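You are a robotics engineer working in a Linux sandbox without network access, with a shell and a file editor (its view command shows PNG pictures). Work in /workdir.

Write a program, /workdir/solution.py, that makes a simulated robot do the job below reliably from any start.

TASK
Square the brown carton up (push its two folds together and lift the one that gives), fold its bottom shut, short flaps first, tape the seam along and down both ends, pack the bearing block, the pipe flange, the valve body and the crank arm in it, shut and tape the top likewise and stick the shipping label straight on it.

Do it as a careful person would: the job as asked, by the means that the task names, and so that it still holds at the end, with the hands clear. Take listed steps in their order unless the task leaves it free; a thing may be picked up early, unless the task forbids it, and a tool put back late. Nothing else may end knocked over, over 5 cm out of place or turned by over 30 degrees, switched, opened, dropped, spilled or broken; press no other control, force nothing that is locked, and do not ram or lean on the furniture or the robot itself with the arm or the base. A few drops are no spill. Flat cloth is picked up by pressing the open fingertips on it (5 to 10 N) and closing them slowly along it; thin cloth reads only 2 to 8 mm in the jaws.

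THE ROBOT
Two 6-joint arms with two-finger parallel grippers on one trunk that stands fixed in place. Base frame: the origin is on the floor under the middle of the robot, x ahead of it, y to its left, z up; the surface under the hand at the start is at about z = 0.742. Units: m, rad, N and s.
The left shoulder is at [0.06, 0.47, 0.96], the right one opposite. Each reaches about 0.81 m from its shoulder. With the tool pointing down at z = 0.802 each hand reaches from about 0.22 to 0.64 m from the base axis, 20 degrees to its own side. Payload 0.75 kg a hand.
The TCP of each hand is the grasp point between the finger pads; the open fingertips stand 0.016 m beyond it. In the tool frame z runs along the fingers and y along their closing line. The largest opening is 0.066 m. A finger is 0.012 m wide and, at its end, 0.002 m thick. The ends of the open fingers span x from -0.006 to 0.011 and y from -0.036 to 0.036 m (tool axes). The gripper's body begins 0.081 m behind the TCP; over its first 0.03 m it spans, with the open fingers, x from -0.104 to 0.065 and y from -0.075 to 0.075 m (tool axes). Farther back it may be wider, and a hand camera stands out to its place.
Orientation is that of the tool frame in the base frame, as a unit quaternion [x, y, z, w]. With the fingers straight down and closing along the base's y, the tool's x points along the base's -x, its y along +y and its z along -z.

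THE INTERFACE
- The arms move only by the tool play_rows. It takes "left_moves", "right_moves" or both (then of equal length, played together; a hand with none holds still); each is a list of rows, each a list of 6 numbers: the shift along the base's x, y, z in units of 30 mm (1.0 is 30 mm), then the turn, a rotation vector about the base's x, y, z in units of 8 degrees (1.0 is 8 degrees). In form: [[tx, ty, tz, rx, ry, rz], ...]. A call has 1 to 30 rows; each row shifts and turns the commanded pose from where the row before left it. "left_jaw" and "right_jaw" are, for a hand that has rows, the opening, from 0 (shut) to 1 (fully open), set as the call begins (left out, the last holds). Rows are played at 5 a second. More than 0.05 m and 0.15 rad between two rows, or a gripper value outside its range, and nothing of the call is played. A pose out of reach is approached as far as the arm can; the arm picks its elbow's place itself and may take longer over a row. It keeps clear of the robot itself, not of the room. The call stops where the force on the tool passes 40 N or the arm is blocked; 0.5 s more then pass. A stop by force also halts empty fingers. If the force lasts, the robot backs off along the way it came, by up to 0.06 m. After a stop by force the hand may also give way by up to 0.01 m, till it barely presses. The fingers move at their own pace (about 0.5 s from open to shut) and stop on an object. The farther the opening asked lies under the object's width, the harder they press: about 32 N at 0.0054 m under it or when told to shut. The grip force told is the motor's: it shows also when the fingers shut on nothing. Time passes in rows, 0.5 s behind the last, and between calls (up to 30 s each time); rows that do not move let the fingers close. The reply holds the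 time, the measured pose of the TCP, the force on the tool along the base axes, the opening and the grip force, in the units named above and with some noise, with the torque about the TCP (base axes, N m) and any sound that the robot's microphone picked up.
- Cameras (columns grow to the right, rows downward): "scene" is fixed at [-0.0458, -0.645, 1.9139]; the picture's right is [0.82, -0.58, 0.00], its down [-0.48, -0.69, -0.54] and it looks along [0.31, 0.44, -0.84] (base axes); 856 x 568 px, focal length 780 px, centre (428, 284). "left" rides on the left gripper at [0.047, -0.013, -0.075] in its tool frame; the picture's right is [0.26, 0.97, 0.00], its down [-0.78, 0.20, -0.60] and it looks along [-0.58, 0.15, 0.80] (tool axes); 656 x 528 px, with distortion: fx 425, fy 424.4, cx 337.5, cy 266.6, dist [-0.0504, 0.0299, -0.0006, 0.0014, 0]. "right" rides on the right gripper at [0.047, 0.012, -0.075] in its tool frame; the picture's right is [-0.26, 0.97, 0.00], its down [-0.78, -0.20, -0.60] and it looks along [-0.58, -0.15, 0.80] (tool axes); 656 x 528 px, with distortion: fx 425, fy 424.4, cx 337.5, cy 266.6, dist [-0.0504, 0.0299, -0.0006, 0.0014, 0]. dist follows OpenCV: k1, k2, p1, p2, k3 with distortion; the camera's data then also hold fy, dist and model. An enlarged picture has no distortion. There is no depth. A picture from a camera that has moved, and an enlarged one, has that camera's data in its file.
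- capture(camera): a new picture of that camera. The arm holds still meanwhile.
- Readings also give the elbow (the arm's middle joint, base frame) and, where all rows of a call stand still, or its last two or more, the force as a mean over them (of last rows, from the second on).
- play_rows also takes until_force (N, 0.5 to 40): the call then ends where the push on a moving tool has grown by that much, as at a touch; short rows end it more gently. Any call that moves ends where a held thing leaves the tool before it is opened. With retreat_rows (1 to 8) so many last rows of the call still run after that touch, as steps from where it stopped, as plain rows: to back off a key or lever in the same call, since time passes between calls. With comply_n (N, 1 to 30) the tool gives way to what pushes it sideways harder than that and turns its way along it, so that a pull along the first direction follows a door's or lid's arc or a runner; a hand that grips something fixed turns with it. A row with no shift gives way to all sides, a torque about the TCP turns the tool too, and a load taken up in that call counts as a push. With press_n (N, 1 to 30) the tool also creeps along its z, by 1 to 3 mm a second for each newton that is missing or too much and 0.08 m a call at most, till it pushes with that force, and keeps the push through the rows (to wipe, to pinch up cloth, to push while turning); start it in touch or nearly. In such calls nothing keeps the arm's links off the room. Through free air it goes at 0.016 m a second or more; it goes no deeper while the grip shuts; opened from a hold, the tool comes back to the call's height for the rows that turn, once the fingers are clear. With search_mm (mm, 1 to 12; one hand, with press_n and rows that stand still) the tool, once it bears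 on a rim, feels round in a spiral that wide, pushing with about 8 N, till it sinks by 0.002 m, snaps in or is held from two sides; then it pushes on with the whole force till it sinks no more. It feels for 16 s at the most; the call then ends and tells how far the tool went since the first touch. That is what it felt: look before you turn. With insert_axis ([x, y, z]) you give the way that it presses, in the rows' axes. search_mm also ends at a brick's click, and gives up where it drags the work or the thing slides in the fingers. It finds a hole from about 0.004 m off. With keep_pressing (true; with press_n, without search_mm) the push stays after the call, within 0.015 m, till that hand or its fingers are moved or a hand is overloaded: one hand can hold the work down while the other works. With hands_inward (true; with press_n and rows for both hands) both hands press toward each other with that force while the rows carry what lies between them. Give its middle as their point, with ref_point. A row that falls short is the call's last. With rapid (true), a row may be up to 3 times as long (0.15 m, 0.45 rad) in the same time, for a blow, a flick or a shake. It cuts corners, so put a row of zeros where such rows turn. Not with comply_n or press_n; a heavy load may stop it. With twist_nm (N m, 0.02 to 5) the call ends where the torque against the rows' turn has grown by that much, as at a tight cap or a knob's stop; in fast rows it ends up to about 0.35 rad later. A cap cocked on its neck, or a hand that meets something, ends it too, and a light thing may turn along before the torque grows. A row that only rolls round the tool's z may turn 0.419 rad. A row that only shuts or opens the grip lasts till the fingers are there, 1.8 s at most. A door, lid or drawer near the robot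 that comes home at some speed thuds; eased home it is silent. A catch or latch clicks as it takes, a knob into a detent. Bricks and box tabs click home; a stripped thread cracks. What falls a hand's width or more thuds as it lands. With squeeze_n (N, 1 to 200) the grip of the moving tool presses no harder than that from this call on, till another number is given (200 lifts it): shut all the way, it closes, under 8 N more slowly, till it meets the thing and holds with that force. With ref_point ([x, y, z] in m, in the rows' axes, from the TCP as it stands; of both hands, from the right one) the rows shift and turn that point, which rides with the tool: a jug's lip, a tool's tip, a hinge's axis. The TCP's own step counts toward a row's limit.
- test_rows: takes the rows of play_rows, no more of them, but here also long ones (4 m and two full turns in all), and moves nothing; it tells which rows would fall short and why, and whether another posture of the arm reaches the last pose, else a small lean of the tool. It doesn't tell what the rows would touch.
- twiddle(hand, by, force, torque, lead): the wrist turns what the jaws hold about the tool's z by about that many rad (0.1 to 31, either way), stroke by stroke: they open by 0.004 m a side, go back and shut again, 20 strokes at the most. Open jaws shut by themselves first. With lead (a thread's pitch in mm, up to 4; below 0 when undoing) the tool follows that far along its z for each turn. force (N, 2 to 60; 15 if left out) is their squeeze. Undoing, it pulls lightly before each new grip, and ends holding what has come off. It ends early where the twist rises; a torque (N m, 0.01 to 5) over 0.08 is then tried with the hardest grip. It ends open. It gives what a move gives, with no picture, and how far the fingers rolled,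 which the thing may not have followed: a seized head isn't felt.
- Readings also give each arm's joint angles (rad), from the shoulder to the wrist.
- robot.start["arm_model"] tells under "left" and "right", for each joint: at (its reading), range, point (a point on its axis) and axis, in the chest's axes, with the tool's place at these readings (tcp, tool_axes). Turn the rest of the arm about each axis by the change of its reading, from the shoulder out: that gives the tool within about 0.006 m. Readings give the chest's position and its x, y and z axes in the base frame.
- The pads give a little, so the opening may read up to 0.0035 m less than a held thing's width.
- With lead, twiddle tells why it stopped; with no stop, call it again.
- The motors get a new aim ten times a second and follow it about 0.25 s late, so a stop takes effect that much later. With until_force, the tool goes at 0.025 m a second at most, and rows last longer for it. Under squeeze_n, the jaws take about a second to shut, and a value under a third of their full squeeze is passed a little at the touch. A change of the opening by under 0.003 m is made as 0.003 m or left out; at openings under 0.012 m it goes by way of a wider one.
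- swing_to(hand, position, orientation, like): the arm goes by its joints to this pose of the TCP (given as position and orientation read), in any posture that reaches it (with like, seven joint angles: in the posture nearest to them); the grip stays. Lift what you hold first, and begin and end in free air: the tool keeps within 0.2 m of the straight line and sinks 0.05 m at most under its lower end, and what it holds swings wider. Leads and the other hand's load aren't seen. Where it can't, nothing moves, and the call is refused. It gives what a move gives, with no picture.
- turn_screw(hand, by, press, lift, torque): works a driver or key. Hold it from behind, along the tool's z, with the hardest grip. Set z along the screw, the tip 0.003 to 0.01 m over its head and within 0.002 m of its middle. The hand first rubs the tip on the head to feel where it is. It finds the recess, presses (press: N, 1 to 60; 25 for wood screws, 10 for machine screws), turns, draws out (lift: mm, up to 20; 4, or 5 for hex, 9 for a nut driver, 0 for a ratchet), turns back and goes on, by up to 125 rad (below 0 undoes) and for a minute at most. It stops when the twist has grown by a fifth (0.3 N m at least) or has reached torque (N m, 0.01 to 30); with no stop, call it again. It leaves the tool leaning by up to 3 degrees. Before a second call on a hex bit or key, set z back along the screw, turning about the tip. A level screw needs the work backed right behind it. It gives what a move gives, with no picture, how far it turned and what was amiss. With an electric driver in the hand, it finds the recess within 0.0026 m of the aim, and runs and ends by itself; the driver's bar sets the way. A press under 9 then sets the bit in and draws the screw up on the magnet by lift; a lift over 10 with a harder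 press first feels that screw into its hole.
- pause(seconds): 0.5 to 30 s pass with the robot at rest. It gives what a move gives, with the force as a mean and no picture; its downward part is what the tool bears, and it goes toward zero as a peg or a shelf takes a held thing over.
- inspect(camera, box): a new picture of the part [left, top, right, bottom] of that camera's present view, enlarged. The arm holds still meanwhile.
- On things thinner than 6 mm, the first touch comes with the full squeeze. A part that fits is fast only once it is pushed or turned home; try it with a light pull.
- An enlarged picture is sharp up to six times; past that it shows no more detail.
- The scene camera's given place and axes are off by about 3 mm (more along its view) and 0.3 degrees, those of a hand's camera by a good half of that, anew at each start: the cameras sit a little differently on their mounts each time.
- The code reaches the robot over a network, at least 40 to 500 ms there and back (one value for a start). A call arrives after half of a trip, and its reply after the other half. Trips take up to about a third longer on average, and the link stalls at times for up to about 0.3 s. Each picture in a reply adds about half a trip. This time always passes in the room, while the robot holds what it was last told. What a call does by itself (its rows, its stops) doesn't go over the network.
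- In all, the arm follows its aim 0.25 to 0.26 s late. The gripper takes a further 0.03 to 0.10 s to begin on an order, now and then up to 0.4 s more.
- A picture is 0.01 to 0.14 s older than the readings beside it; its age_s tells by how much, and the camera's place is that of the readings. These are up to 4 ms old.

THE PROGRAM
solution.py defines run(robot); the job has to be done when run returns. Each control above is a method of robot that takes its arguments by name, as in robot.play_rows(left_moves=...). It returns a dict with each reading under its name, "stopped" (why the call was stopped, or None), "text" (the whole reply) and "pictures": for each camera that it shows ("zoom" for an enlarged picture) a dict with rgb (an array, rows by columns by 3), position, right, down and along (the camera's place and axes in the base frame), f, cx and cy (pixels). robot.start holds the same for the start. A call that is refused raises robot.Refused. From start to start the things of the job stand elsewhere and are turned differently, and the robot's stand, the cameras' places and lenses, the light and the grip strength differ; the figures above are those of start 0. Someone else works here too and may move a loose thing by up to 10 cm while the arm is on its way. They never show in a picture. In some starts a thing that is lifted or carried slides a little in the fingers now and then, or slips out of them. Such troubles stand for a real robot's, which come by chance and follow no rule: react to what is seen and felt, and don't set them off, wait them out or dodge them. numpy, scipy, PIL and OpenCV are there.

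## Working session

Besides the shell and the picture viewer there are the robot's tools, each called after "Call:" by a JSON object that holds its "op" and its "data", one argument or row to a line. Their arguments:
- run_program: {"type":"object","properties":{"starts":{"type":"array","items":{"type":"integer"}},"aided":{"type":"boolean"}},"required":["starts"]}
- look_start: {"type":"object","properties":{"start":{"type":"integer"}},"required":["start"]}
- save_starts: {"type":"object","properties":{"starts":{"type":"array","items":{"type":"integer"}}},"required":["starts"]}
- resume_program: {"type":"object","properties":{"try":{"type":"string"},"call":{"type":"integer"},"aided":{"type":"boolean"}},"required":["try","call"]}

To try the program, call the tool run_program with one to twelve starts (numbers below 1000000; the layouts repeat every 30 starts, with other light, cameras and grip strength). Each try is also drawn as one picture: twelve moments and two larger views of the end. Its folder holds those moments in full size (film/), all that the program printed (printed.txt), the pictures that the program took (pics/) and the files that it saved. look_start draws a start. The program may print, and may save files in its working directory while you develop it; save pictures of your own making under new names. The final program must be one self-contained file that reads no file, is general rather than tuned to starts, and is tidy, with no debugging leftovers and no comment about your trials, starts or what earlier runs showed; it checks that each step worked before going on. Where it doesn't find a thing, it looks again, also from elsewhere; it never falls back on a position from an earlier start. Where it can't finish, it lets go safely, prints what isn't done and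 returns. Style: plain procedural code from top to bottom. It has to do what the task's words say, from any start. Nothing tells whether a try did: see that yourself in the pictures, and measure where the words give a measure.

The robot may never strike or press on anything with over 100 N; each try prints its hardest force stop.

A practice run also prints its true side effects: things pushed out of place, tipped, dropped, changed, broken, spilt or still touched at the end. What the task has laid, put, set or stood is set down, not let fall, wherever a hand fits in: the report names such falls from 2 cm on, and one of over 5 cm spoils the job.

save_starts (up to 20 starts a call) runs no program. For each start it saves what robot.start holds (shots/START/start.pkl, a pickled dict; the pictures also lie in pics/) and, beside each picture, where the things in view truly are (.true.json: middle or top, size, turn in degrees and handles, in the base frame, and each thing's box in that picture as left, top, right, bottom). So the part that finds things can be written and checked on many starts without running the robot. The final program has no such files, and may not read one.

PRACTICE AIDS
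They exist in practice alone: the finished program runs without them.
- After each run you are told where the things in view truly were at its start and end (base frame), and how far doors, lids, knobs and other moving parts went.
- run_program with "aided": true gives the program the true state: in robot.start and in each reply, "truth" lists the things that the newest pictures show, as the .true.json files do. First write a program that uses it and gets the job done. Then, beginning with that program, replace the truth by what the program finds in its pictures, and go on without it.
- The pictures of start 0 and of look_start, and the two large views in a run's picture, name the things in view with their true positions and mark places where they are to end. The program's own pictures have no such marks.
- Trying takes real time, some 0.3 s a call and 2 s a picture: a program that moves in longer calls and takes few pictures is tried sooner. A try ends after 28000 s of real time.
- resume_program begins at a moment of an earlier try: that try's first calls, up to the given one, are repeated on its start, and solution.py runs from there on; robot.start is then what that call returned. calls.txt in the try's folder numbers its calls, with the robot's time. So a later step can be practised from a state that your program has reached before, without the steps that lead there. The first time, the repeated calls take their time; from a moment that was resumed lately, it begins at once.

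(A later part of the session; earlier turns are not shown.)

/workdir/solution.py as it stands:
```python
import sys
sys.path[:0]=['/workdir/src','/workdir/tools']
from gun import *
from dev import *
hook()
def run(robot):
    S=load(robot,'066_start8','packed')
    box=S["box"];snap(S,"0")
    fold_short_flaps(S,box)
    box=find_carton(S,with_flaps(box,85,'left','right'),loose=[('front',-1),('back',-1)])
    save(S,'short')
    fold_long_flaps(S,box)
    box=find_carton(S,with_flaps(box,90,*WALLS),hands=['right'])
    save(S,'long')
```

```bash
cd /workdir; cat src/vision.py src/things.py
```

```text
from geom import *

# ---------------------------------------------------------------- pictures

# The calibration: shift and turn of the scene camera, then for each arm six joint offsets and its camera's shift and turn.
ERRORS_AT = {"left": 6, "right": 18}
ARM_SPREAD = np.concatenate([vec(0.8, 0.5, 0.6, 2.5, 2.0, 2.5) * DEG, np.full(3, 0.002), np.full(3, 0.2 * DEG)])
ERRORS_SPREAD = np.concatenate([np.full(3, 0.004), np.full(3, 0.3 * DEG), ARM_SPREAD, ARM_SPREAD])
BOX_CORNERS = np.array([[i, j, k] for i in (0, 1) for j in (0, 1) for k in (0, 1)], float)
BOX_EDGES = [(a, a + b) for a in range(8) for b in (1, 2, 4) if not a & b]


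def block(low, high):
    return np.asarray(low, float) + BOX_CORNERS * (np.asarray(high, float) - low)


def make_view(S, camera, picture, reply):
    """A picture without distortion, with its camera's true pose and a mask of what the robot hides."""
    rgb = picture["rgb"]
    f, cx, cy = float(picture["f"]), float(picture["cx"]), float(picture["cy"])
    if "dist" in picture:
        K = np.array([[f, 0, cx], [0, picture["fy"], cy], [0, 0, 1]])
        rgb = cv2.undistort(rgb, K, np.asarray(picture["dist"], float), None,
                            np.array([[f, 0, cx], [0, f, cy], [0, 0, 1]]))
    u, _, vt = np.linalg.svd(np.column_stack([picture["right"], picture["down"], picture["along"]]))
    soft = cv2.GaussianBlur(rgb.astype(np.float32), (0, 0), 0.7)
    log = np.log(soft + 6)
    view = {"camera": camera, "rgb": rgb, "soft": soft, "f": f, "c": vec(cx, cy), "read": pose(picture["position"], u @ vt),
            "red": log[..., 0] - log[..., 1], "blue": log[..., 2] - log[..., 1], "light": log[..., 1],
            "jitter": np.repeat([0.0005, 0.0008] if camera == "scene" else [0.001, 0.004], 3)}
    if camera != "scene":
        view["joints"] = read_joints(reply, camera)
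    view["T"] = camera_pose(view, S["errors"])[0]
    hidden = np.zeros(rgb.shape[:2], np.uint8)
    for hand in HANDS:
        k = ERRORS_AT[hand]
        solids = robot_solids(hand, read_joints(reply, hand) + S["errors"][k:k + 6], reply[hand + "_grip_width"])
        for solid in solids[:2] if hand == camera else solids:
            paint(hidden, view, solid)
    view["hidden"] = cv2.dilate(hidden, np.ones((9, 9), np.uint8))
    return view


def read_joints(reply, hand):
    return np.delete(np.array(reply[hand + "_joint angles"], float), 2)


def project(view, points, T=None):
    T = view["T"] if T is None else T
    q = (np.asarray(points, float) - T[:3, 3]) @ T[:3, :3]
    return q[..., :2] / np.maximum(q[..., 2:], 0.005) * view["f"] + view["c"]


def back_project(view, pixels, z):
    rays = np.concatenate([(np.asarray(pixels, float) - view["c"]) / view["f"], np.ones(np.shape(pixels)[:-1] + (1,))], -1)
    rays = rays @ view["T"][:3, :3].T
    return view["T"][:3, 3] + rays * ((z - view["T"][2, 3]) / rays[..., 2:])


def paint(mask, view, points, T=None, value=1):
    """Fill the outline of a convex solid, cut off just in front of the camera."""
    T = view["T"] if T is None else T
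    depth = (points - T[:3, 3]) @ T[:3, 2] - 0.012
    if depth.max() <= 0:
        return
    if depth.min() < 0:
        a, b, da, db = points[depth > 0], points[depth <= 0], depth[depth > 0], depth[depth <= 0]
        share = (da[:, None] / (da[:, None] - db[None]))[..., None]
        points = np.vstack([a, (a[:, None] + share * (b[None] - a[:, None])).reshape(-1, 3)])
    uv = np.clip(project(view, points, T), -30000, 30000)
    cv2.fillConvexPoly(mask, cv2.convexHull(np.round(uv * 8).astype(np.int32)), value, cv2.LINE_8, 3)


def sample(image, uv):
    uv = np.asarray(uv, np.float32)
    flat = uv.reshape(-1, 1, 2)
    parts = [cv2.remap(image, flat[i:i + 30000], None, cv2.INTER_LINEAR, borderMode=cv2.BORDER_REPLICATE)
             for i in range(0, len(flat), 30000)]
    return np.concatenate(parts).reshape(uv.shape[:-1] + image.shape[2:])


def ramp(x, low, high):
    return np.clip((x - low) / (high - low), 0, 1).astype(np.float32)


def colour(view, name):
    if name not in view:
        r, b = view["red"], view["blue"]
        if name == "card":
            view[name] = ramp(r - b, 0.18, 0.42) * ramp(r, 0.0, 0.1)
        elif name == "not bench":
            view[name] = ramp(r, -0.32, -0.12)
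        elif name == "pale":
            view[name] = np.log(view["soft"].min(2) + 6)
    return view[name]


def finger_solids(width):
    solids = []
    for s in (1, -1):
        tip = block((-0.002, -0.001, 0.017), (0.011, 0.004, 0.017))[::2]
        root = block((-0.020, -0.001, -0.060), (0.028, 0.028, -0.060))[::2]
        solids.append((np.vstack([tip, root]) + vec(0, width / 2, 0)) * vec(1, s, 1))
    return solids


def outline_samples(view, T, solids, spacing):
    """Points on the outline of a set of blocks: corner numbers, the share between them and the outward normal."""
    h, w = view["hidden"].shape
    mask = np.zeros((h, w), np.uint8)
    for solid in solids:
        paint(mask, view, solid, T)
    corners = solids.reshape(-1, 3)
    ahead = (corners - T[:3, 3]) @ T[:3, 2] > 0.02
    uv = project(view, corners, T)
    found = []
    for k in range(len(solids)):
        own = uv[8 * k:8 * k + 8]
        for a, b in BOX_EDGES:
            d = own[b] - own[a]
            length = np.hypot(*d)
            if length < spacing or not (ahead[8 * k + a] and ahead[8 * k + b]):
                continue
            n = vec(d[1], -d[0]) / length
            off = ((own - own[a]) @ n)[ahead[8 * k:8 * k + 8]]
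            if off.max() > 1e-3:
                if off.min() < -1e-3:
                    continue
                n = -n
            count = min(int(length / spacing), 200)
            share = (np.arange(count) + 0.5) / count
            found.append(np.column_stack([np.full(count, 8 * k + a), np.full(count, 8 * k + b), share, np.tile(n, (count, 1))]))
    if not found:
        return np.zeros((0, 5))
    s = np.vstack(found)
    p = project(view, edge_points(corners, s), T)
    keep = (p[:, 0] > 4) & (p[:, 0] < w - 5) & (p[:, 1] > 4) & (p[:, 1] < h - 5)
    s, p = s[keep], p[keep]
    keep = np.ones(len(s), bool)
    for step in (1.8, 3.5):
        q = np.round(p + step * s[:, 3:]).astype(int)
        keep &= mask[q[:, 1], q[:, 0]] == 0
    q = np.round(p).astype(int)
    return s[keep & (view["hidden"][q[:, 1], q[:, 0]] == 0)]


def line_samples(view, T, lines, spacing):
    """The same for lines that run anticlockwise round a face that is turned to the camera."""
    h, w = view["hidden"].shape
    d = np.diff(project(view, lines, T), axis=1)[:, 0]
    length = np.hypot(*d.T) + 1e-9
    counts = np.clip(np.round(length / spacing), 1, 100).astype(int)
    k = np.repeat(np.arange(len(lines)), counts)
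    share = np.concatenate([(np.arange(count) + 0.5) / count for count in counts])
    s = np.column_stack([2 * k, 2 * k + 1, share, -d[k, 1] / length[k], d[k, 0] / length[k]])
    p = project(view, edge_points(lines.reshape(-1, 3), s), T)
    keep = (p[:, 0] > 4) & (p[:, 0] < w - 5) & (p[:, 1] > 4) & (p[:, 1] < h - 5)
    q = np.round(p[keep]).astype(int)
    return s[keep][view["hidden"][q[:, 1], q[:, 0]] == 0]


def edge_points(corners, s):
    a, b = corners[s[:, 0].astype(int)], corners[s[:, 1].astype(int)]
    return a + s[:, 2:3] * (b - a)


def find_edges(view, name, p, n, span):
    """Along each normal, the offset of the nearest clear step from the colour to anything else, and its strength."""
    steps = np.arange(-int(span) - 3, int(span) + 3.01, 1.0)
    line = p[:, None] + steps[None, :, None] * n[:, None]
    score = sample(colour(view, name), line)
    hidden = sample(view["hidden"].astype(np.float32), line)
    fall = (score[:, :-6] + score[:, 1:-5] + score[:, 2:-4] - score[:, 4:-2] - score[:, 5:-1] - score[:, 6:]) / 3
    fall *= (hidden[:, :-6] + hidden[:, 6:]) < 0.01
    best = np.argmax(fall * (1 - 0.35 * np.abs(steps[3:-3]) / span), 1)
    strength = fall[np.arange(len(p)), best]
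    offset = steps[3:-3][best]
    fine = np.arange(-3, 3.01, 0.5)
    rgb = sample(view["soft"], p[:, None] + (offset[:, None] + fine)[..., None] * n[:, None])
    slope = np.linalg.norm(rgb[:, 2:] - rgb[:, :-2], axis=2) ** 3 + 1e-6
    return offset + (slope @ fine[1:-1]) / slope.sum(1), strength


def camera_pose(view, errors):
    """Where the camera truly is, and how each calibration number shifts and turns it."""
    J = np.zeros((6, len(errors)))
    if view["camera"] == "scene":
        J[:, :6] = np.eye(6)
        T = view["read"]
        return pose(T[:3, 3] + errors[:3], rot(errors[3:6]) @ T[:3, :3]), J
    hand, k = view["camera"], ERRORS_AT[view["camera"]]
    tool, points, dirs = arm_chain(hand, view["joints"] + errors[k:k + 6])
    mount = inv(arm_chain(hand, view["joints"])[0]) @ view["read"]
    T = tool @ pose(mount[:3, 3] + errors[k + 6:k + 9], rot(errors[k + 9:k + 12]) @ mount[:3, :3])
    J[:3, k:k + 6] = np.cross(dirs, T[:3, 3] - points).T
    J[3:, k:k + 6] = dirs.T
    J[:3, k + 6:k + 9] = J[3:, k + 9:k + 12] = tool[:3, :3]
    return T, J


def fit_outlines(S, model, start, sigma, views, spans=(24, 14, 8, 5, 4), spacing=6, learn=False):
    """Fit the numbers of a model to the outlines seen in the views; model(x) is a list of (colour, blocks or lines).

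    Returns the numbers, their spread and, for each view, the count of outline points and of those that agree
    with the picture. With learn, the calibration is fitted along with the model and kept."""
    start, sigma = np.asarray(start, float), np.asarray(sigma, float)
    n, m = len(start), len(S["errors"]) if learn else 0
    centre = np.concatenate([start, S["errors"][:m], np.zeros(6 * len(views))])
    prior = np.diag(np.concatenate([sigma, np.ones(m)] + [v["jitter"] for v in views]) ** -2.0)
    prior[n:n + m, n:n + m] = np.linalg.inv(S["errors cov"])[:m, :m]
    z, H, counts = centre.copy(), prior, np.zeros((len(views), 2), int)
    for span in spans:
        groups = model(z[:n])
        nudged = [model(z[:n] + 1e-3 * sigma * e) for e in np.eye(n)]
        rows, misses, trusts, owners = [], [], [], []
        for i, view in enumerate(views):
            T, chain = camera_pose(view, z[n:n + m] if learn else S["errors"])
            own = slice(n + m + 6 * i, n + m + 6 * i + 6)
            T = view["T"] = pose(T[:3, 3] + z[own][:3], rot(z[own][3:]) @ T[:3, :3])
            for g, (name, solids) in enumerate(groups):
                s = (line_samples if solids.shape[1] == 2 else outline_samples)(view, T, solids, spacing)
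                if not len(s):
                    continue
                X = edge_points(solids.reshape(-1, 3), s)
                p, normal = project(view, X), s[:, 3:]
                offset, strength = find_edges(view, name, p, normal, span * max(1.0, view["f"] / 1100))
                depth = (X - T[:3, 3]) @ T[:3, 2]
                slope = np.column_stack([normal * view["f"], -np.sum(normal * (p - view["c"]), 1)]) / depth[:, None] @ T[:3, :3].T
                J = np.zeros((len(s), len(z)))
                for k in range(n):
                    J[:, k] = np.sum(slope * (edge_points(nudged[k][g][1].reshape(-1, 3), s) - X), 1) / (1e-3 * sigma[k])
                J[:, own] = -np.hstack([slope, np.cross(X - T[:3, 3], slope)])
                J[:, n:n + m] = J[:, own] @ chain[:, :m]
                coarse = max(1.0, view["f"] / 1100)
                rows.append(J / coarse)
                misses.append(-offset / coarse)
                trusts.append(ramp(strength, 0.2, 0.5))
                owners.append(np.full(len(s), i))
        if not rows:
            break
        J, r, trust, owner = np.vstack(rows), np.concatenate(misses), np.concatenate(trusts), np.concatenate(owners)
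        step = np.zeros(len(z))
        for scale in np.maximum(span / vec(1.5, 2.5, 3.5, 4.5), 0.8):
            weight = trust / (1 + ((r + J @ step) / scale) ** 2) ** 2 / (4 * scale ** 2)
            H = J.T @ (weight[:, None] * J) + prior
            step = -np.linalg.solve(H, J.T @ (weight * r) + prior @ (z - centre))
        z = z + step
        good = (np.abs(r + J @ step) < 2.0) & (trust > 0.3)
        counts = np.array([[np.sum(owner == i), np.sum(good[owner == i])] for i in range(len(views))])
    cov = np.linalg.inv(H)
    if learn:
        S["errors"], S["errors cov"] = z[n:n + m], cov[n:n + m, n:n + m]
    return z[:n], np.sqrt(np.diag(cov)[:n]), counts


def ground_map(view, image, z, xs, ys):
    """An image of the view laid on the level z, and where that level is seen."""
    X, Y = np.meshgrid(xs, ys, indexing="ij")
    points = np.stack([X, Y, np.full_like(X, z)], -1)
    uv = project(view, points).astype(np.float32)
    seen = cv2.remap(1 - view["hidden"], uv, None, cv2.INTER_NEAREST) > 0
    seen &= (points - view["T"][:3, 3]) @ view["T"][:3, 2] > 0.03
    return cv2.remap(image, uv, None, cv2.INTER_LINEAR), seen


def robot_solids(hand, q, width):
    """Rough blocks round an arm, for telling which parts of a picture it hides."""
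    tool, points, dirs = arm_chain(hand, q)
    solids = [at(tool, s) for s in finger_solids(width)]
    solids.append(at(tool, block((-0.045, -0.078, -0.125), (0.045, 0.078, -0.058))))
    solids.append(at(tool, block((-0.125, -0.030, -0.150), (0.070, 0.035, -0.060))))
    solids.append(at(tool, block((-0.050, -0.045, -0.230), (0.045, 0.045, -0.110))))
    for a, b in ((points[1], points[2]), (points[2], points[3])):
        solids.append(at(pose(a, axes(b - a, dirs[1])), block((-0.06, -0.05, -0.04), (0.045, 0.05, np.linalg.norm(b - a) + 0.02))))
    solids.append(shoulder(hand) + block((-0.10, -0.10, -0.13), (0.10, 0.10, 0.03)))
    return solids


# ---------------------------------------------------------------- the carton

LENGTH, WIDTH, BOARD, FLAP = 0.220, 0.150, 0.0035, 0.0764
HALF_LONG, HALF_SHORT = 0.0506, 0.0468
WALLS = ("front", "right", "back", "left")


def wall_frames(fold):
    """Frames on the walls' inner faces: x along the wall, y towards the top flaps, z into the carton.

    The carton's own frame lies in the middle of the front wall's inner face."""
    frames, T = {}, pose((-LENGTH / 2, 0, 0))
    for k, wall in enumerate(WALLS):
        size = WIDTH if k % 2 else LENGTH
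        frames[wall] = T @ pose((size / 2, 0, 0))
        T = T @ pose((size, 0, 0), ry(-(np.pi - fold if k % 2 else fold)))
    return frames


def flap_frame(frames, wall, end, angle):
    """Frame on a flap's crease, with end * y running out to its tip; end is -1 for the bottom, 1 for the top."""
    half = HALF_SHORT if wall in ("left", "right") else HALF_LONG
    return frames[wall] @ pose((0, end * half, -BOARD / 2), rot(EX * end * angle))


def carton_solids(T, fold, flaps):
    frames, solids = wall_frames(fold), []
    for k, wall in enumerate(WALLS):
        size, half = (WIDTH / 2, HALF_SHORT) if k % 2 else (LENGTH / 2, HALF_LONG)
        solids.append(at(T @ frames[wall], block((-size, -half, -BOARD), (size, half, 0))))
        for end in (-1, 1):
            solids.append(at(T @ flap_frame(frames, wall, end, flaps.get((wall, end), 0.0)),
                             block((-size + 0.0025, 0, -BOARD / 2), (size - 0.0025, end * FLAP, BOARD / 2))))
    return np.array(solids)
from carton import *

# ---------------------------------------------------------------- the other things on the bench


def chain(points, z, shut=True):
    """Lines through points given in mm, at a height."""
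    p = np.column_stack([points, np.full(len(points), z)]) / 1000
    return np.stack([p, np.roll(p, -1, 0)], 1)[:len(p) - (not shut)]


def arc(x, y, radius, first=0, last=360):
    angles = np.linspace(first, last, max(3, int(abs(last - first) * min(radius, 15) / 200)) + 1) * DEG
    return np.column_stack([x + radius * np.cos(angles), y + radius * np.sin(angles)])


def ring(x, y, radius, z):
    return chain(arc(x, y, radius), z, False)


def hole(x, y, radius, z):
    return chain(arc(x, y, radius, 360, 0), z, False)


def mirrored(quarter):
    half = np.vstack([quarter, quarter[::-1] * vec(-1, 1)])
    return np.vstack([half, -half])


def shape(hand, lines, blocks, colour="pale"):
    return {"hand": hand, "colour": colour, "lines": np.vstack(lines), "solids": np.array([block(b[::2], b[1::2]) for b in blocks]) / 1000}


# Each thing's frame lies on the bench under its middle. Its lines are those of its upper faces; its blocks enclose it.
SHAPES = {
    "bearing block": shape("left", [chain([(20.5, 11.5), (37, 11.5), (37, 20.5), (-37, 20.5), (-37, 11.5), (-20.5, 11.5), *arc(0, -2, 18.5, 185, 355)], 27),
                                    hole(0, -2, 10, 27)], [(-42, 42, 11, 21, 0, 28), (-20, 20, -21, 11, 0, 27)]),
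    "valve body": shape("left", [chain(mirrored(vec((24, 14), (20, 18))), 34), hole(0, 0, 9, 34)], [(-24, 24, -18, 18, 0, 34), (-36, 36, -12, 12, 5, 29)]),
    "pipe flange": shape("right", [chain(mirrored(vec((38, 8), (12, 22))), 8), hole(28, 0, 4.5, 8), hole(-28, 0, 4.5, 8), hole(0, 0, 10, 32)],
                         [(-38, 38, -12, 12, 0, 8), (-22, 22, -21, 21, 0, 8), (-13, 13, -13, 13, 8, 32)]),
    "crank arm": shape("right", [chain(arc(-30.5, 0, 14.5, 40, 320), 24, False), hole(-30.5, 0, 7, 24), hole(35, 0, 4, 16),
                                 chain([(-17, -8.5), (26, -5.5), *arc(35, 0, 10, -135, 135), (26, 5.5), (-17, 8.5)], 16, False)],
                       [(-44, -17, -14, 14, 0, 24), (-17, 45, -10, 10, 0, 17)]),
    "tape gun": shape("right", [ring(35.5, 9.2, 37, 54), chain([(-30, -7), (-153, -7), (-153, -29), (-30, -29)], 43, False)],
                      [(-154, -20, -29, -7, 0, 46), (-20, 90, -45, 63, 0, 58), (90, 154, -62, 0, 0, 54)], "red"),
    "label": shape("left", [chain(mirrored(vec((57, 38))), 75)], [(-33, 86, -60, 60, 0, 75), (-57, -33, -38, 38, 72, 76)]),
}
PARTS = ("bearing block", "valve body", "pipe flange", "crank arm")


def thing_frame(x, y, yaw, z=TABLE_Z):
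    return pose((x, y, z), rz(yaw))


def search_thing(view, name, z, xs, ys):
    """The place and turn at which a thing's lines best match the edges in a view, and how well."""
    lines, cell = SHAPES[name]["lines"], xs[1] - xs[0]
    counts = np.maximum(np.round(np.linalg.norm(lines[:, 1] - lines[:, 0], axis=1) / cell), 1).astype(int)
    points = np.vstack([a + (np.arange(n)[:, None] + 0.5) / n * (b - a) for (a, b), n in zip(lines, counts)])
    inward = np.repeat([unit(np.cross(EZ, b - a)) for a, b in lines], counts, 0)
    image, slopes = cv2.GaussianBlur(colour(view, SHAPES[name]["colour"]), (0, 0), 1.2), {}
    for level in np.unique(points[:, 2].round(4)):
        laid, seen = ground_map(view, image, z + level, xs, ys)
        slope = np.array(np.gradient(laid)) * cv2.erode(seen.astype(np.uint8), np.ones((3, 3), np.uint8))
        slopes[level] = (slope / np.hypot(np.hypot(*slope), 0.08)).astype(np.float32)
    half, best = int(np.abs(points[:, :2]).max() * 1.45 / cell) + 1, (-1.0, None)
    for yaw in np.arange(-np.pi, np.pi, 2.2 / half * 1.45):
        cells, ways, total = np.round(points @ rz(yaw).T / cell).astype(int) + half, inward @ rz(yaw).T, 0.0
        for level, slope in slopes.items():
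            own = points[:, 2].round(4) == level
            for k in (0, 1):
                kernel = np.zeros((2 * half + 1,) * 2, np.float32)
                np.add.at(kernel, (cells[own, 0], cells[own, 1]), ways[own, k] / len(points))
                total = total + cv2.filter2D(slope[k], -1, kernel, borderType=cv2.BORDER_CONSTANT)
        i, j = np.unravel_index(np.argmax(total), total.shape)
        if total[i, j] > best[0]:
            best = (total[i, j], vec(xs[i], ys[j], yaw))
    return best[1], best[0]


def fit_thing(S, views, name, place, z=TABLE_Z):
    """A thing's frame fitted from a first guess, and the share of its lines that agrees."""
    def model(x):
        return [(SHAPES[name]["colour"], at(thing_frame(*x, z), SHAPES[name]["lines"]))]

    x, _, counts = fit_outlines(S, model, place, (0.01, 0.01, 0.2), views, (9, 6, 4, 3), 4)
    show_fit(views, model(x))
    return thing_frame(*x, z), counts[:, 1].sum() / max(counts[:, 0].sum(), 25)


def overhead(hand, target, distance, swing=0.0):
    """A pose from which the hand's camera looks down on the target, as steeply as the arm's reach allows."""
    bearing = bearing_of(target - shoulder(hand))
    poses = (viewing_pose(hand, target, distance, leaning(tilt * DEG, bearing, bearing + swing + np.pi / 2)) for tilt in range(-15, 40, 5))
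    return best_of(poses, lambda T: ease(hand, [T])[0] / 0.4)[0]


def spot(S, view, name, middle, span, z=TABLE_Z):
    """The frame of a thing that this view shows within a span of the middle, or None."""
    xs, ys = (np.arange(c - span, c + span, 0.002) for c in middle[:2])
    place, score = search_thing(view, name, z, xs, ys)
    frame, share = fit_thing(S, [view], name, place, z) if score > 0.5 else (None, 0.0)
    note("spot", name, place, score, share)
    if score + share < 1.35:
        return None
    return frame @ pose(R=rz(np.pi)) if name == "label" and frame[0, 0] < 0 else frame


def remember(S, name, frame):
    S["things"][name], S["solids"][name] = frame, at(frame, SHAPES[name]["solids"])


def scan(S, names):
    """Look over the bench from one place after another till all these things are seen; returns those that weren't."""
    names = list(names)
    for x, y, swing in ((0.42, 0.37, 0), (0.30, 0.28, 25), (0.32, 0.50, 0), (0.52, 0.28, -25), (0.52, 0.52, 0), (0.42, 0.40, 70), (0.36, 0.16, 0)):
        targets = {hand: vec(x, y * SIDE[hand], TABLE_Z) for hand in HANDS if any(SHAPES[name]["hand"] == hand for name in names)}
        if not targets:
            break
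        travel(S, **{hand: overhead(hand, target, 0.42, SIDE[hand] * swing * DEG) for hand, target in targets.items()}, floor=1.0,
               jaws={hand: JAW for hand in targets})
        rest(S)
        views = {hand: look(S, hand) for hand in targets}
        for name in list(names):
            frame = spot(S, views[SHAPES[name]["hand"]], name, targets[SHAPES[name]["hand"]], 0.26)
            if frame is not None:
                remember(S, name, frame)
                names.remove(name)
    return names


def other_hand(hand):
    return HANDS[1 - HANDS.index(hand)]


def find_thing(S, name, distance):
    """Look at a thing from close by; where it isn't at its place, search the bench for it."""
    hand = SHAPES[name]["hand"]
    for _ in range(3):
        if name in S["things"]:
            middle = S["things"][name][:3, 3] + 0.02 * EZ
            travel(S, **{hand: overhead(hand, middle, distance)}, floor=0.97, jaws={hand: JAW})
            rest(S)
            frame = spot(S, look(S, hand), name, middle, 0.14)
            if frame is not None:
                remember(S, name, frame)
                if np.linalg.norm(frame[:2, 3] - middle[:2]) < 0.04:
                    return frame
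                continue
        if scan(S, [name]):
            break
    raise Trouble("the %s can't be found" % name)
```

```bash
cd /workdir; for r in 042 044 050 051 053; do echo "#### $r"; cat runs/${r}_start8/solution.py; done
```

```text
#### 042
import sys; sys.path[:0]=['/workdir/src','/workdir/tools']
from gun import *
from dev import *
import time
hook()
def run(robot):
    S=load(robot,'041_start8','short')
    box=S['box']
    import carton,flaps; carton.peek=lambda *a:None
    def pk(S,tag): snap(S,tag,c=(0.4,-0.02,0.88),r=0.16)
    flaps.peek=pk
    fold_long_flaps(S,box)
    box=find_carton(S,with_flaps(box,SHUT,*WALLS),hands=['right'])
    save(S,'long')
    G=pose((.54,-.381,GUN_Z),rz(7*DEG))
    T,sc=gun_pickup(G);L(sc,arm_solutions('right',T)[0]/DEG)
    travel(S,right=[shifted(T,0.08*EZ),T],jaws={'right':0.055})
    go(S,'right',shifted(T,0.03*EZ));settle(S,'right')
    go(S,'right',T,step=0.01)
    L('w',set_jaw(S,'right',0,5))
    def gk(tag,c):
        rr=snap(S,tag,c=c,r=0.17);L([t for t in rr['truth'] if 'gun' in t['name']]);show(S,tag,['right']);L(tool(S,'right'),S['reply']['right_joint angles'])
    gk('grip',(0.5,-0.38,0.8))
    U=pose(T[:3,3]+vec(0,0,0.24),rz(-25*DEG)@G[:3,:3]@gun_grip(0)[:3,:3])
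    S['push']['right']=3*EZ
    go(S,'right',blend(T,U,0.5),step=0.012);gk('half',(0.5,-0.38,0.85))
    go(S,'right',U,step=0.012);rest(S);gk('up',(0.5,-0.38,0.92))
    save(S,'gun')
#### 044
import sys; sys.path[:0]=['/workdir/src','/workdir/tools']
from gun import *
from dev import *
import time
hook()
def run(robot):
    S=load(robot,'042_start8','gun')
    box=S['box']
    T=tool(S,'right')
    G=T@inv(gun_grip(48*DEG));L(G[:3,3],at(G,(-.0936,-.0157,0)))
    G[:3,3]=(0.542,-0.396,0.962)
    Hd=inv(G)@T;L(Hd);S['Hd']=Hd
    way=-crease(box,'front')[:3,0];c=vec(*box['place'][:2],0.921)
    def P(a,h,l): return gun_pose(c+a*way+h*EZ,way,l*DEG)@Hd
    def gk(tag,p,r=0.13):
        rr=snap(S,tag,c=p,r=r)
        g=[t for t in rr['truth'] if 'tape' in t['name']]
        Gm=tool(S,'right')@inv(Hd);ro=at(Gm,ROLLER)-c
        L('   ',[(t['name'],t['centre'],t.get('tilt')) for t in g],'model',Gm[:3,3],'roller',ro@way,ro@np.cross(EZ,way),ro[2],'lag',lag(S,'right')[:3]*1000,S['reply']['right_contact_force'],[l for l in S['reply']['text'].split('\n') if 'sound' in l or 'hear' in l])
    poses=[shifted(P(-.145,0.0,0),0.13*np.cross(EZ,way)),P(-.145,-.045,0),P(-.1255,-.045,0),P(-.1255,0,-5),P(0,.012,-20),P(.1255,0,-48),P(.1255,-.05,-48)]
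    L(ease('right',poses),[reach('right',T) for T in poses])
    travel(S,right=poses,floor=1.06)
    gk('over',c-0.08*way+0.05*EZ,0.2)
    go(S,'right',poses[1],step=0.015);settle(S,'right')
    gk('beside',c-0.1*way)
    save(S,'beside')
    S['push']['right']=3*EZ+5*way
    go(S,'right',[poses[2]]*2,step=0.004)
    gk('press',c-0.1*way)
    go(S,'right',P(-.1255,-0.005,-3),step=0.006)
    gk('corner',c-0.1*way)
    S['push']['right']=1*EZ+3*way
    go(S,'right',P(-.1135-.008,0.008,-5),step=0.004)
    S['push']['right']=-3*EZ+1*way
    go(S,'right',[P(-.11,0.012,-5),P(-.07,0.012,-8)],step=0.006)
    gk('top',c-0.1*way)
    go(S,'right',P(-.02,0.012,-8),step=0.006)
    gk('mid',c-0.08*way)
    save(S,'mid')
#### 050
import sys; sys.path[:0]=['/workdir/src','/workdir/tools']
from gun import *
from dev import *
hook()
def run(robot):
    S=load(robot,'044_start8','beside')
    box=S['box'];box['place']=vec(.4045,-.0175,66*DEG)
    Hd=S['Hd']
    way=-crease(box,'front')[:3,0];c=vec(*box['place'][:2],0.921)
    run=S['run']={'frame':pose(c,np.column_stack([way,np.cross(EZ,way),EZ])),'grip':Hd,'drag':2.0,'aside':0.0}
    def gk(tag,p,r=0.13):
        rr=snap(S,tag,c=p,r=r)
        g=[t for t in rr['truth'] if 'tape' in t['name']]
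        L('   ',[(t['name'],t['centre'],t.get('tilt')) for t in g],'model',(tool(S,'right')@inv(Hd))[:3,3],'roller',roller_at(S,run))
    S['point']['right']=at(inv(Hd),ROLLER);S['load']['right']=(at(inv(Hd),GUN_MIDDLE),GUN_WEIGHT)
    go(S,'right',[gun_pose(c-(END+.03)*way-.045*EZ,way,0)@Hd]*2,step=0.004)
    settle(S,'right');L(S['bias']['right'],point_lag(S,'right'))
    for k in range(2): roll_to(S,run,vec(-END-.012+.006*k,0,-.045),0,3.0*EX)
    roll_on(S,run,EX,3.0,-0.002,(0,-3))
    round_corner(S,run,EX,3.5,-3,0.014,0.034)
    gk('corner',c-0.1*way)
    roll_on(S,run,-EZ,5.0,-0.06,(-3,-3))
    gk('top',c-0.1*way)
    roll_on(S,run,-EZ,5.0,0.0,(-3,-3))
    gk('mid',c-0.04*way,0.2)
    save(S,'mid')
#### 051
import sys; sys.path[:0]=['/workdir/src','/workdir/tools']
from gun import *
from dev import *
hook()
def run(robot):
    S=load(robot,'050_start8','mid')
    run=S['run'];Hd=run['grip'];F=run['frame'];c=F[:3,3];way=F[:3,0];side=F[:3,1]
    def gk(tag,p,r=0.13,cams=()):
        rr=snap(S,tag,c=p,r=r,cams=cams)
        g=[t for t in rr['truth'] if 'tape' in t['name']]
        L('   ',[(t['name'],t['centre'],t.get('tilt')) for t in g],'model',(tool(S,'right')@inv(Hd))[:3,3],'roller',roller_at(S,run))
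    S['push']['left']=np.zeros(3)
    opts=[tip_pose(at(F,(-0.02,-0.056,0.0)),axes(np.sin(t*DEG)*(np.cos(b*DEG)*side-np.sin(b*DEG)*way)-np.cos(t*DEG)*EZ,s*way)) for t in (35,45) for b in (0,20) for s in (1,-1)]
    L([ease('left',[T])[0] for T in opts],[arm_solutions('left',T)[0]/DEG for T in opts],S['joints']['left']/DEG)
    T=max(opts,key=lambda T:min(.7,ease('left',[T])[0]))
    A=S['aim']['left']
    go(S,'left',[A,shifted(A,0.03*EZ+0.02*way),shifted(A,0.03*EZ+0.03*way-0.11*side)],step=0.015)
    gk('off',c,0.2)
    travel(S,left=shifted(T,0.03*EZ-0.04*side),floor=0.95,jaws={'left':JAW})
    go(S,'left',shifted(T,0.012*EZ));settle(S,'left')
    S['push']['left']=-11*EZ
    go(S,'left',T,step=0.003);show(S,'left',['left'])
    gk('hold',c,0.2)
    save(S,'hold')
    roll_on(S,run,-EZ,5.0,END-0.015,(-3,-48))
    gk('end',c+0.08*way,0.16,('left',))
    save(S,'end')
    round_corner(S,run,-EZ,5.0,-48,0.009,0.06)
    gk('corner',c+0.1*way,0.16)
    roll_on(S,run,-EX,3.0,0.05,(-48,-48))
    gk('wall',c+0.1*way,0.16)
    save(S,'wall')
    p=roller_at(S,run)*vec(1,0,1)
    for l in (-42,-36,-30,-24,-18):
        roll_to(S,run,p,l,-3.0*EX-EZ);L([l for l in S['reply']['text'].split('\n') if l.startswith('heard')])
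    gk('cut',c+0.1*way,0.16)
    for k in (1,2,3,4):
        roll_to(S,run,p+k*vec(.012,0,0),-18,np.zeros(3));L([l for l in S['reply']['text'].split('\n') if l.startswith('heard')])
    gk('away',c+0.1*way,0.16)
#### 053
import sys; sys.path[:0]=['/workdir/src','/workdir/tools']
from gun import *
from dev import *
hook()
def run(robot):
    S=load(robot,'051_start8','hold')
    run=S['run'];Hd=run['grip'];F=run['frame'];c=F[:3,3];way=F[:3,0];side=F[:3,1]
    def gk(tag,p,r=0.13,cams=()):
        rr=snap(S,tag,c=p,r=r,cams=cams)
        g=[t for t in rr['truth'] if 'tape' in t['name']]
        L('   ',[(t['name'],t['centre'],t['yaw'],t.get('tilt'),t['handles']) for t in g],'model',(tool(S,'right')@inv(Hd))[:3,3],'roller',roller_at(S,run),lag(S,'right')[:3]*1000,width(S,'right'),read_joints(S['reply'],'right')/DEG)
    roll_on(S,run,-EZ,5.0,END-0.012,(-3,-66))
    gk('end',c+0.08*way,0.16)
    round_corner(S,run,-EZ,3.5,-66,0.006,0.06)
    gk('corner',c+0.1*way,0.13)
    roll_on(S,run,-EX,3.0,0.055,(-66,-66))
    gk('wall',c+0.1*way,0.13)
    p=roller_at(S,run)*vec(1,0,1)
    for l in (-58,-50,-44,-38,-32,-26):
        roll_to(S,run,p,l,-3.0*EX-EZ)
        if heard(S,'snap'): break
    gk('cut',c+0.1*way,0.13)
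    roll_to(S,run,p+vec(.035,0,0),l,np.zeros(3))
    S['push']['left']=np.zeros(3)
    move(S,[S['aim']['left'],shifted(S['aim']['left'],0.04*EZ-0.03*side)],[S['aim']['right'],gun_pose(at(F,(.15,0.03,.05)),way,-30*DEG)@Hd],step=0.015)
    G=pose((.53,-.381,GUN_Z),rz(-8*DEG))
    poses=laying_poses(G,Hd)
    travel(S,right=[shifted(poses[0],0.12*EZ)],floor=1.12)
    snap(S,'near',c=c+0.11*way-0.06*EZ,r=0.1)
    go(S,'right',poses[0]);settle(S,'right')
    go(S,'right',poses[1],step=0.012)
    S['load']['right']=(TIP,0.0);S['point']['right']=TIP
    go(S,'right',poses[2:],step=0.008)
    set_jaw(S,'right',0.05)
    go(S,'right',shifted(poses[-1],0.1*EZ),step=0.02)
    box=find_carton(S,S['box'])
    save(S,'taped')
    T=viewing_pose('right',c-0.11*way-0.04*EZ,0.27,leaning(15*DEG,100*DEG,0));L(reach('right',T))
    travel(S,right=T);rest(S)
    snap(S,'far',c=c-0.11*way-0.03*EZ,r=0.1,cams=HANDS)
```

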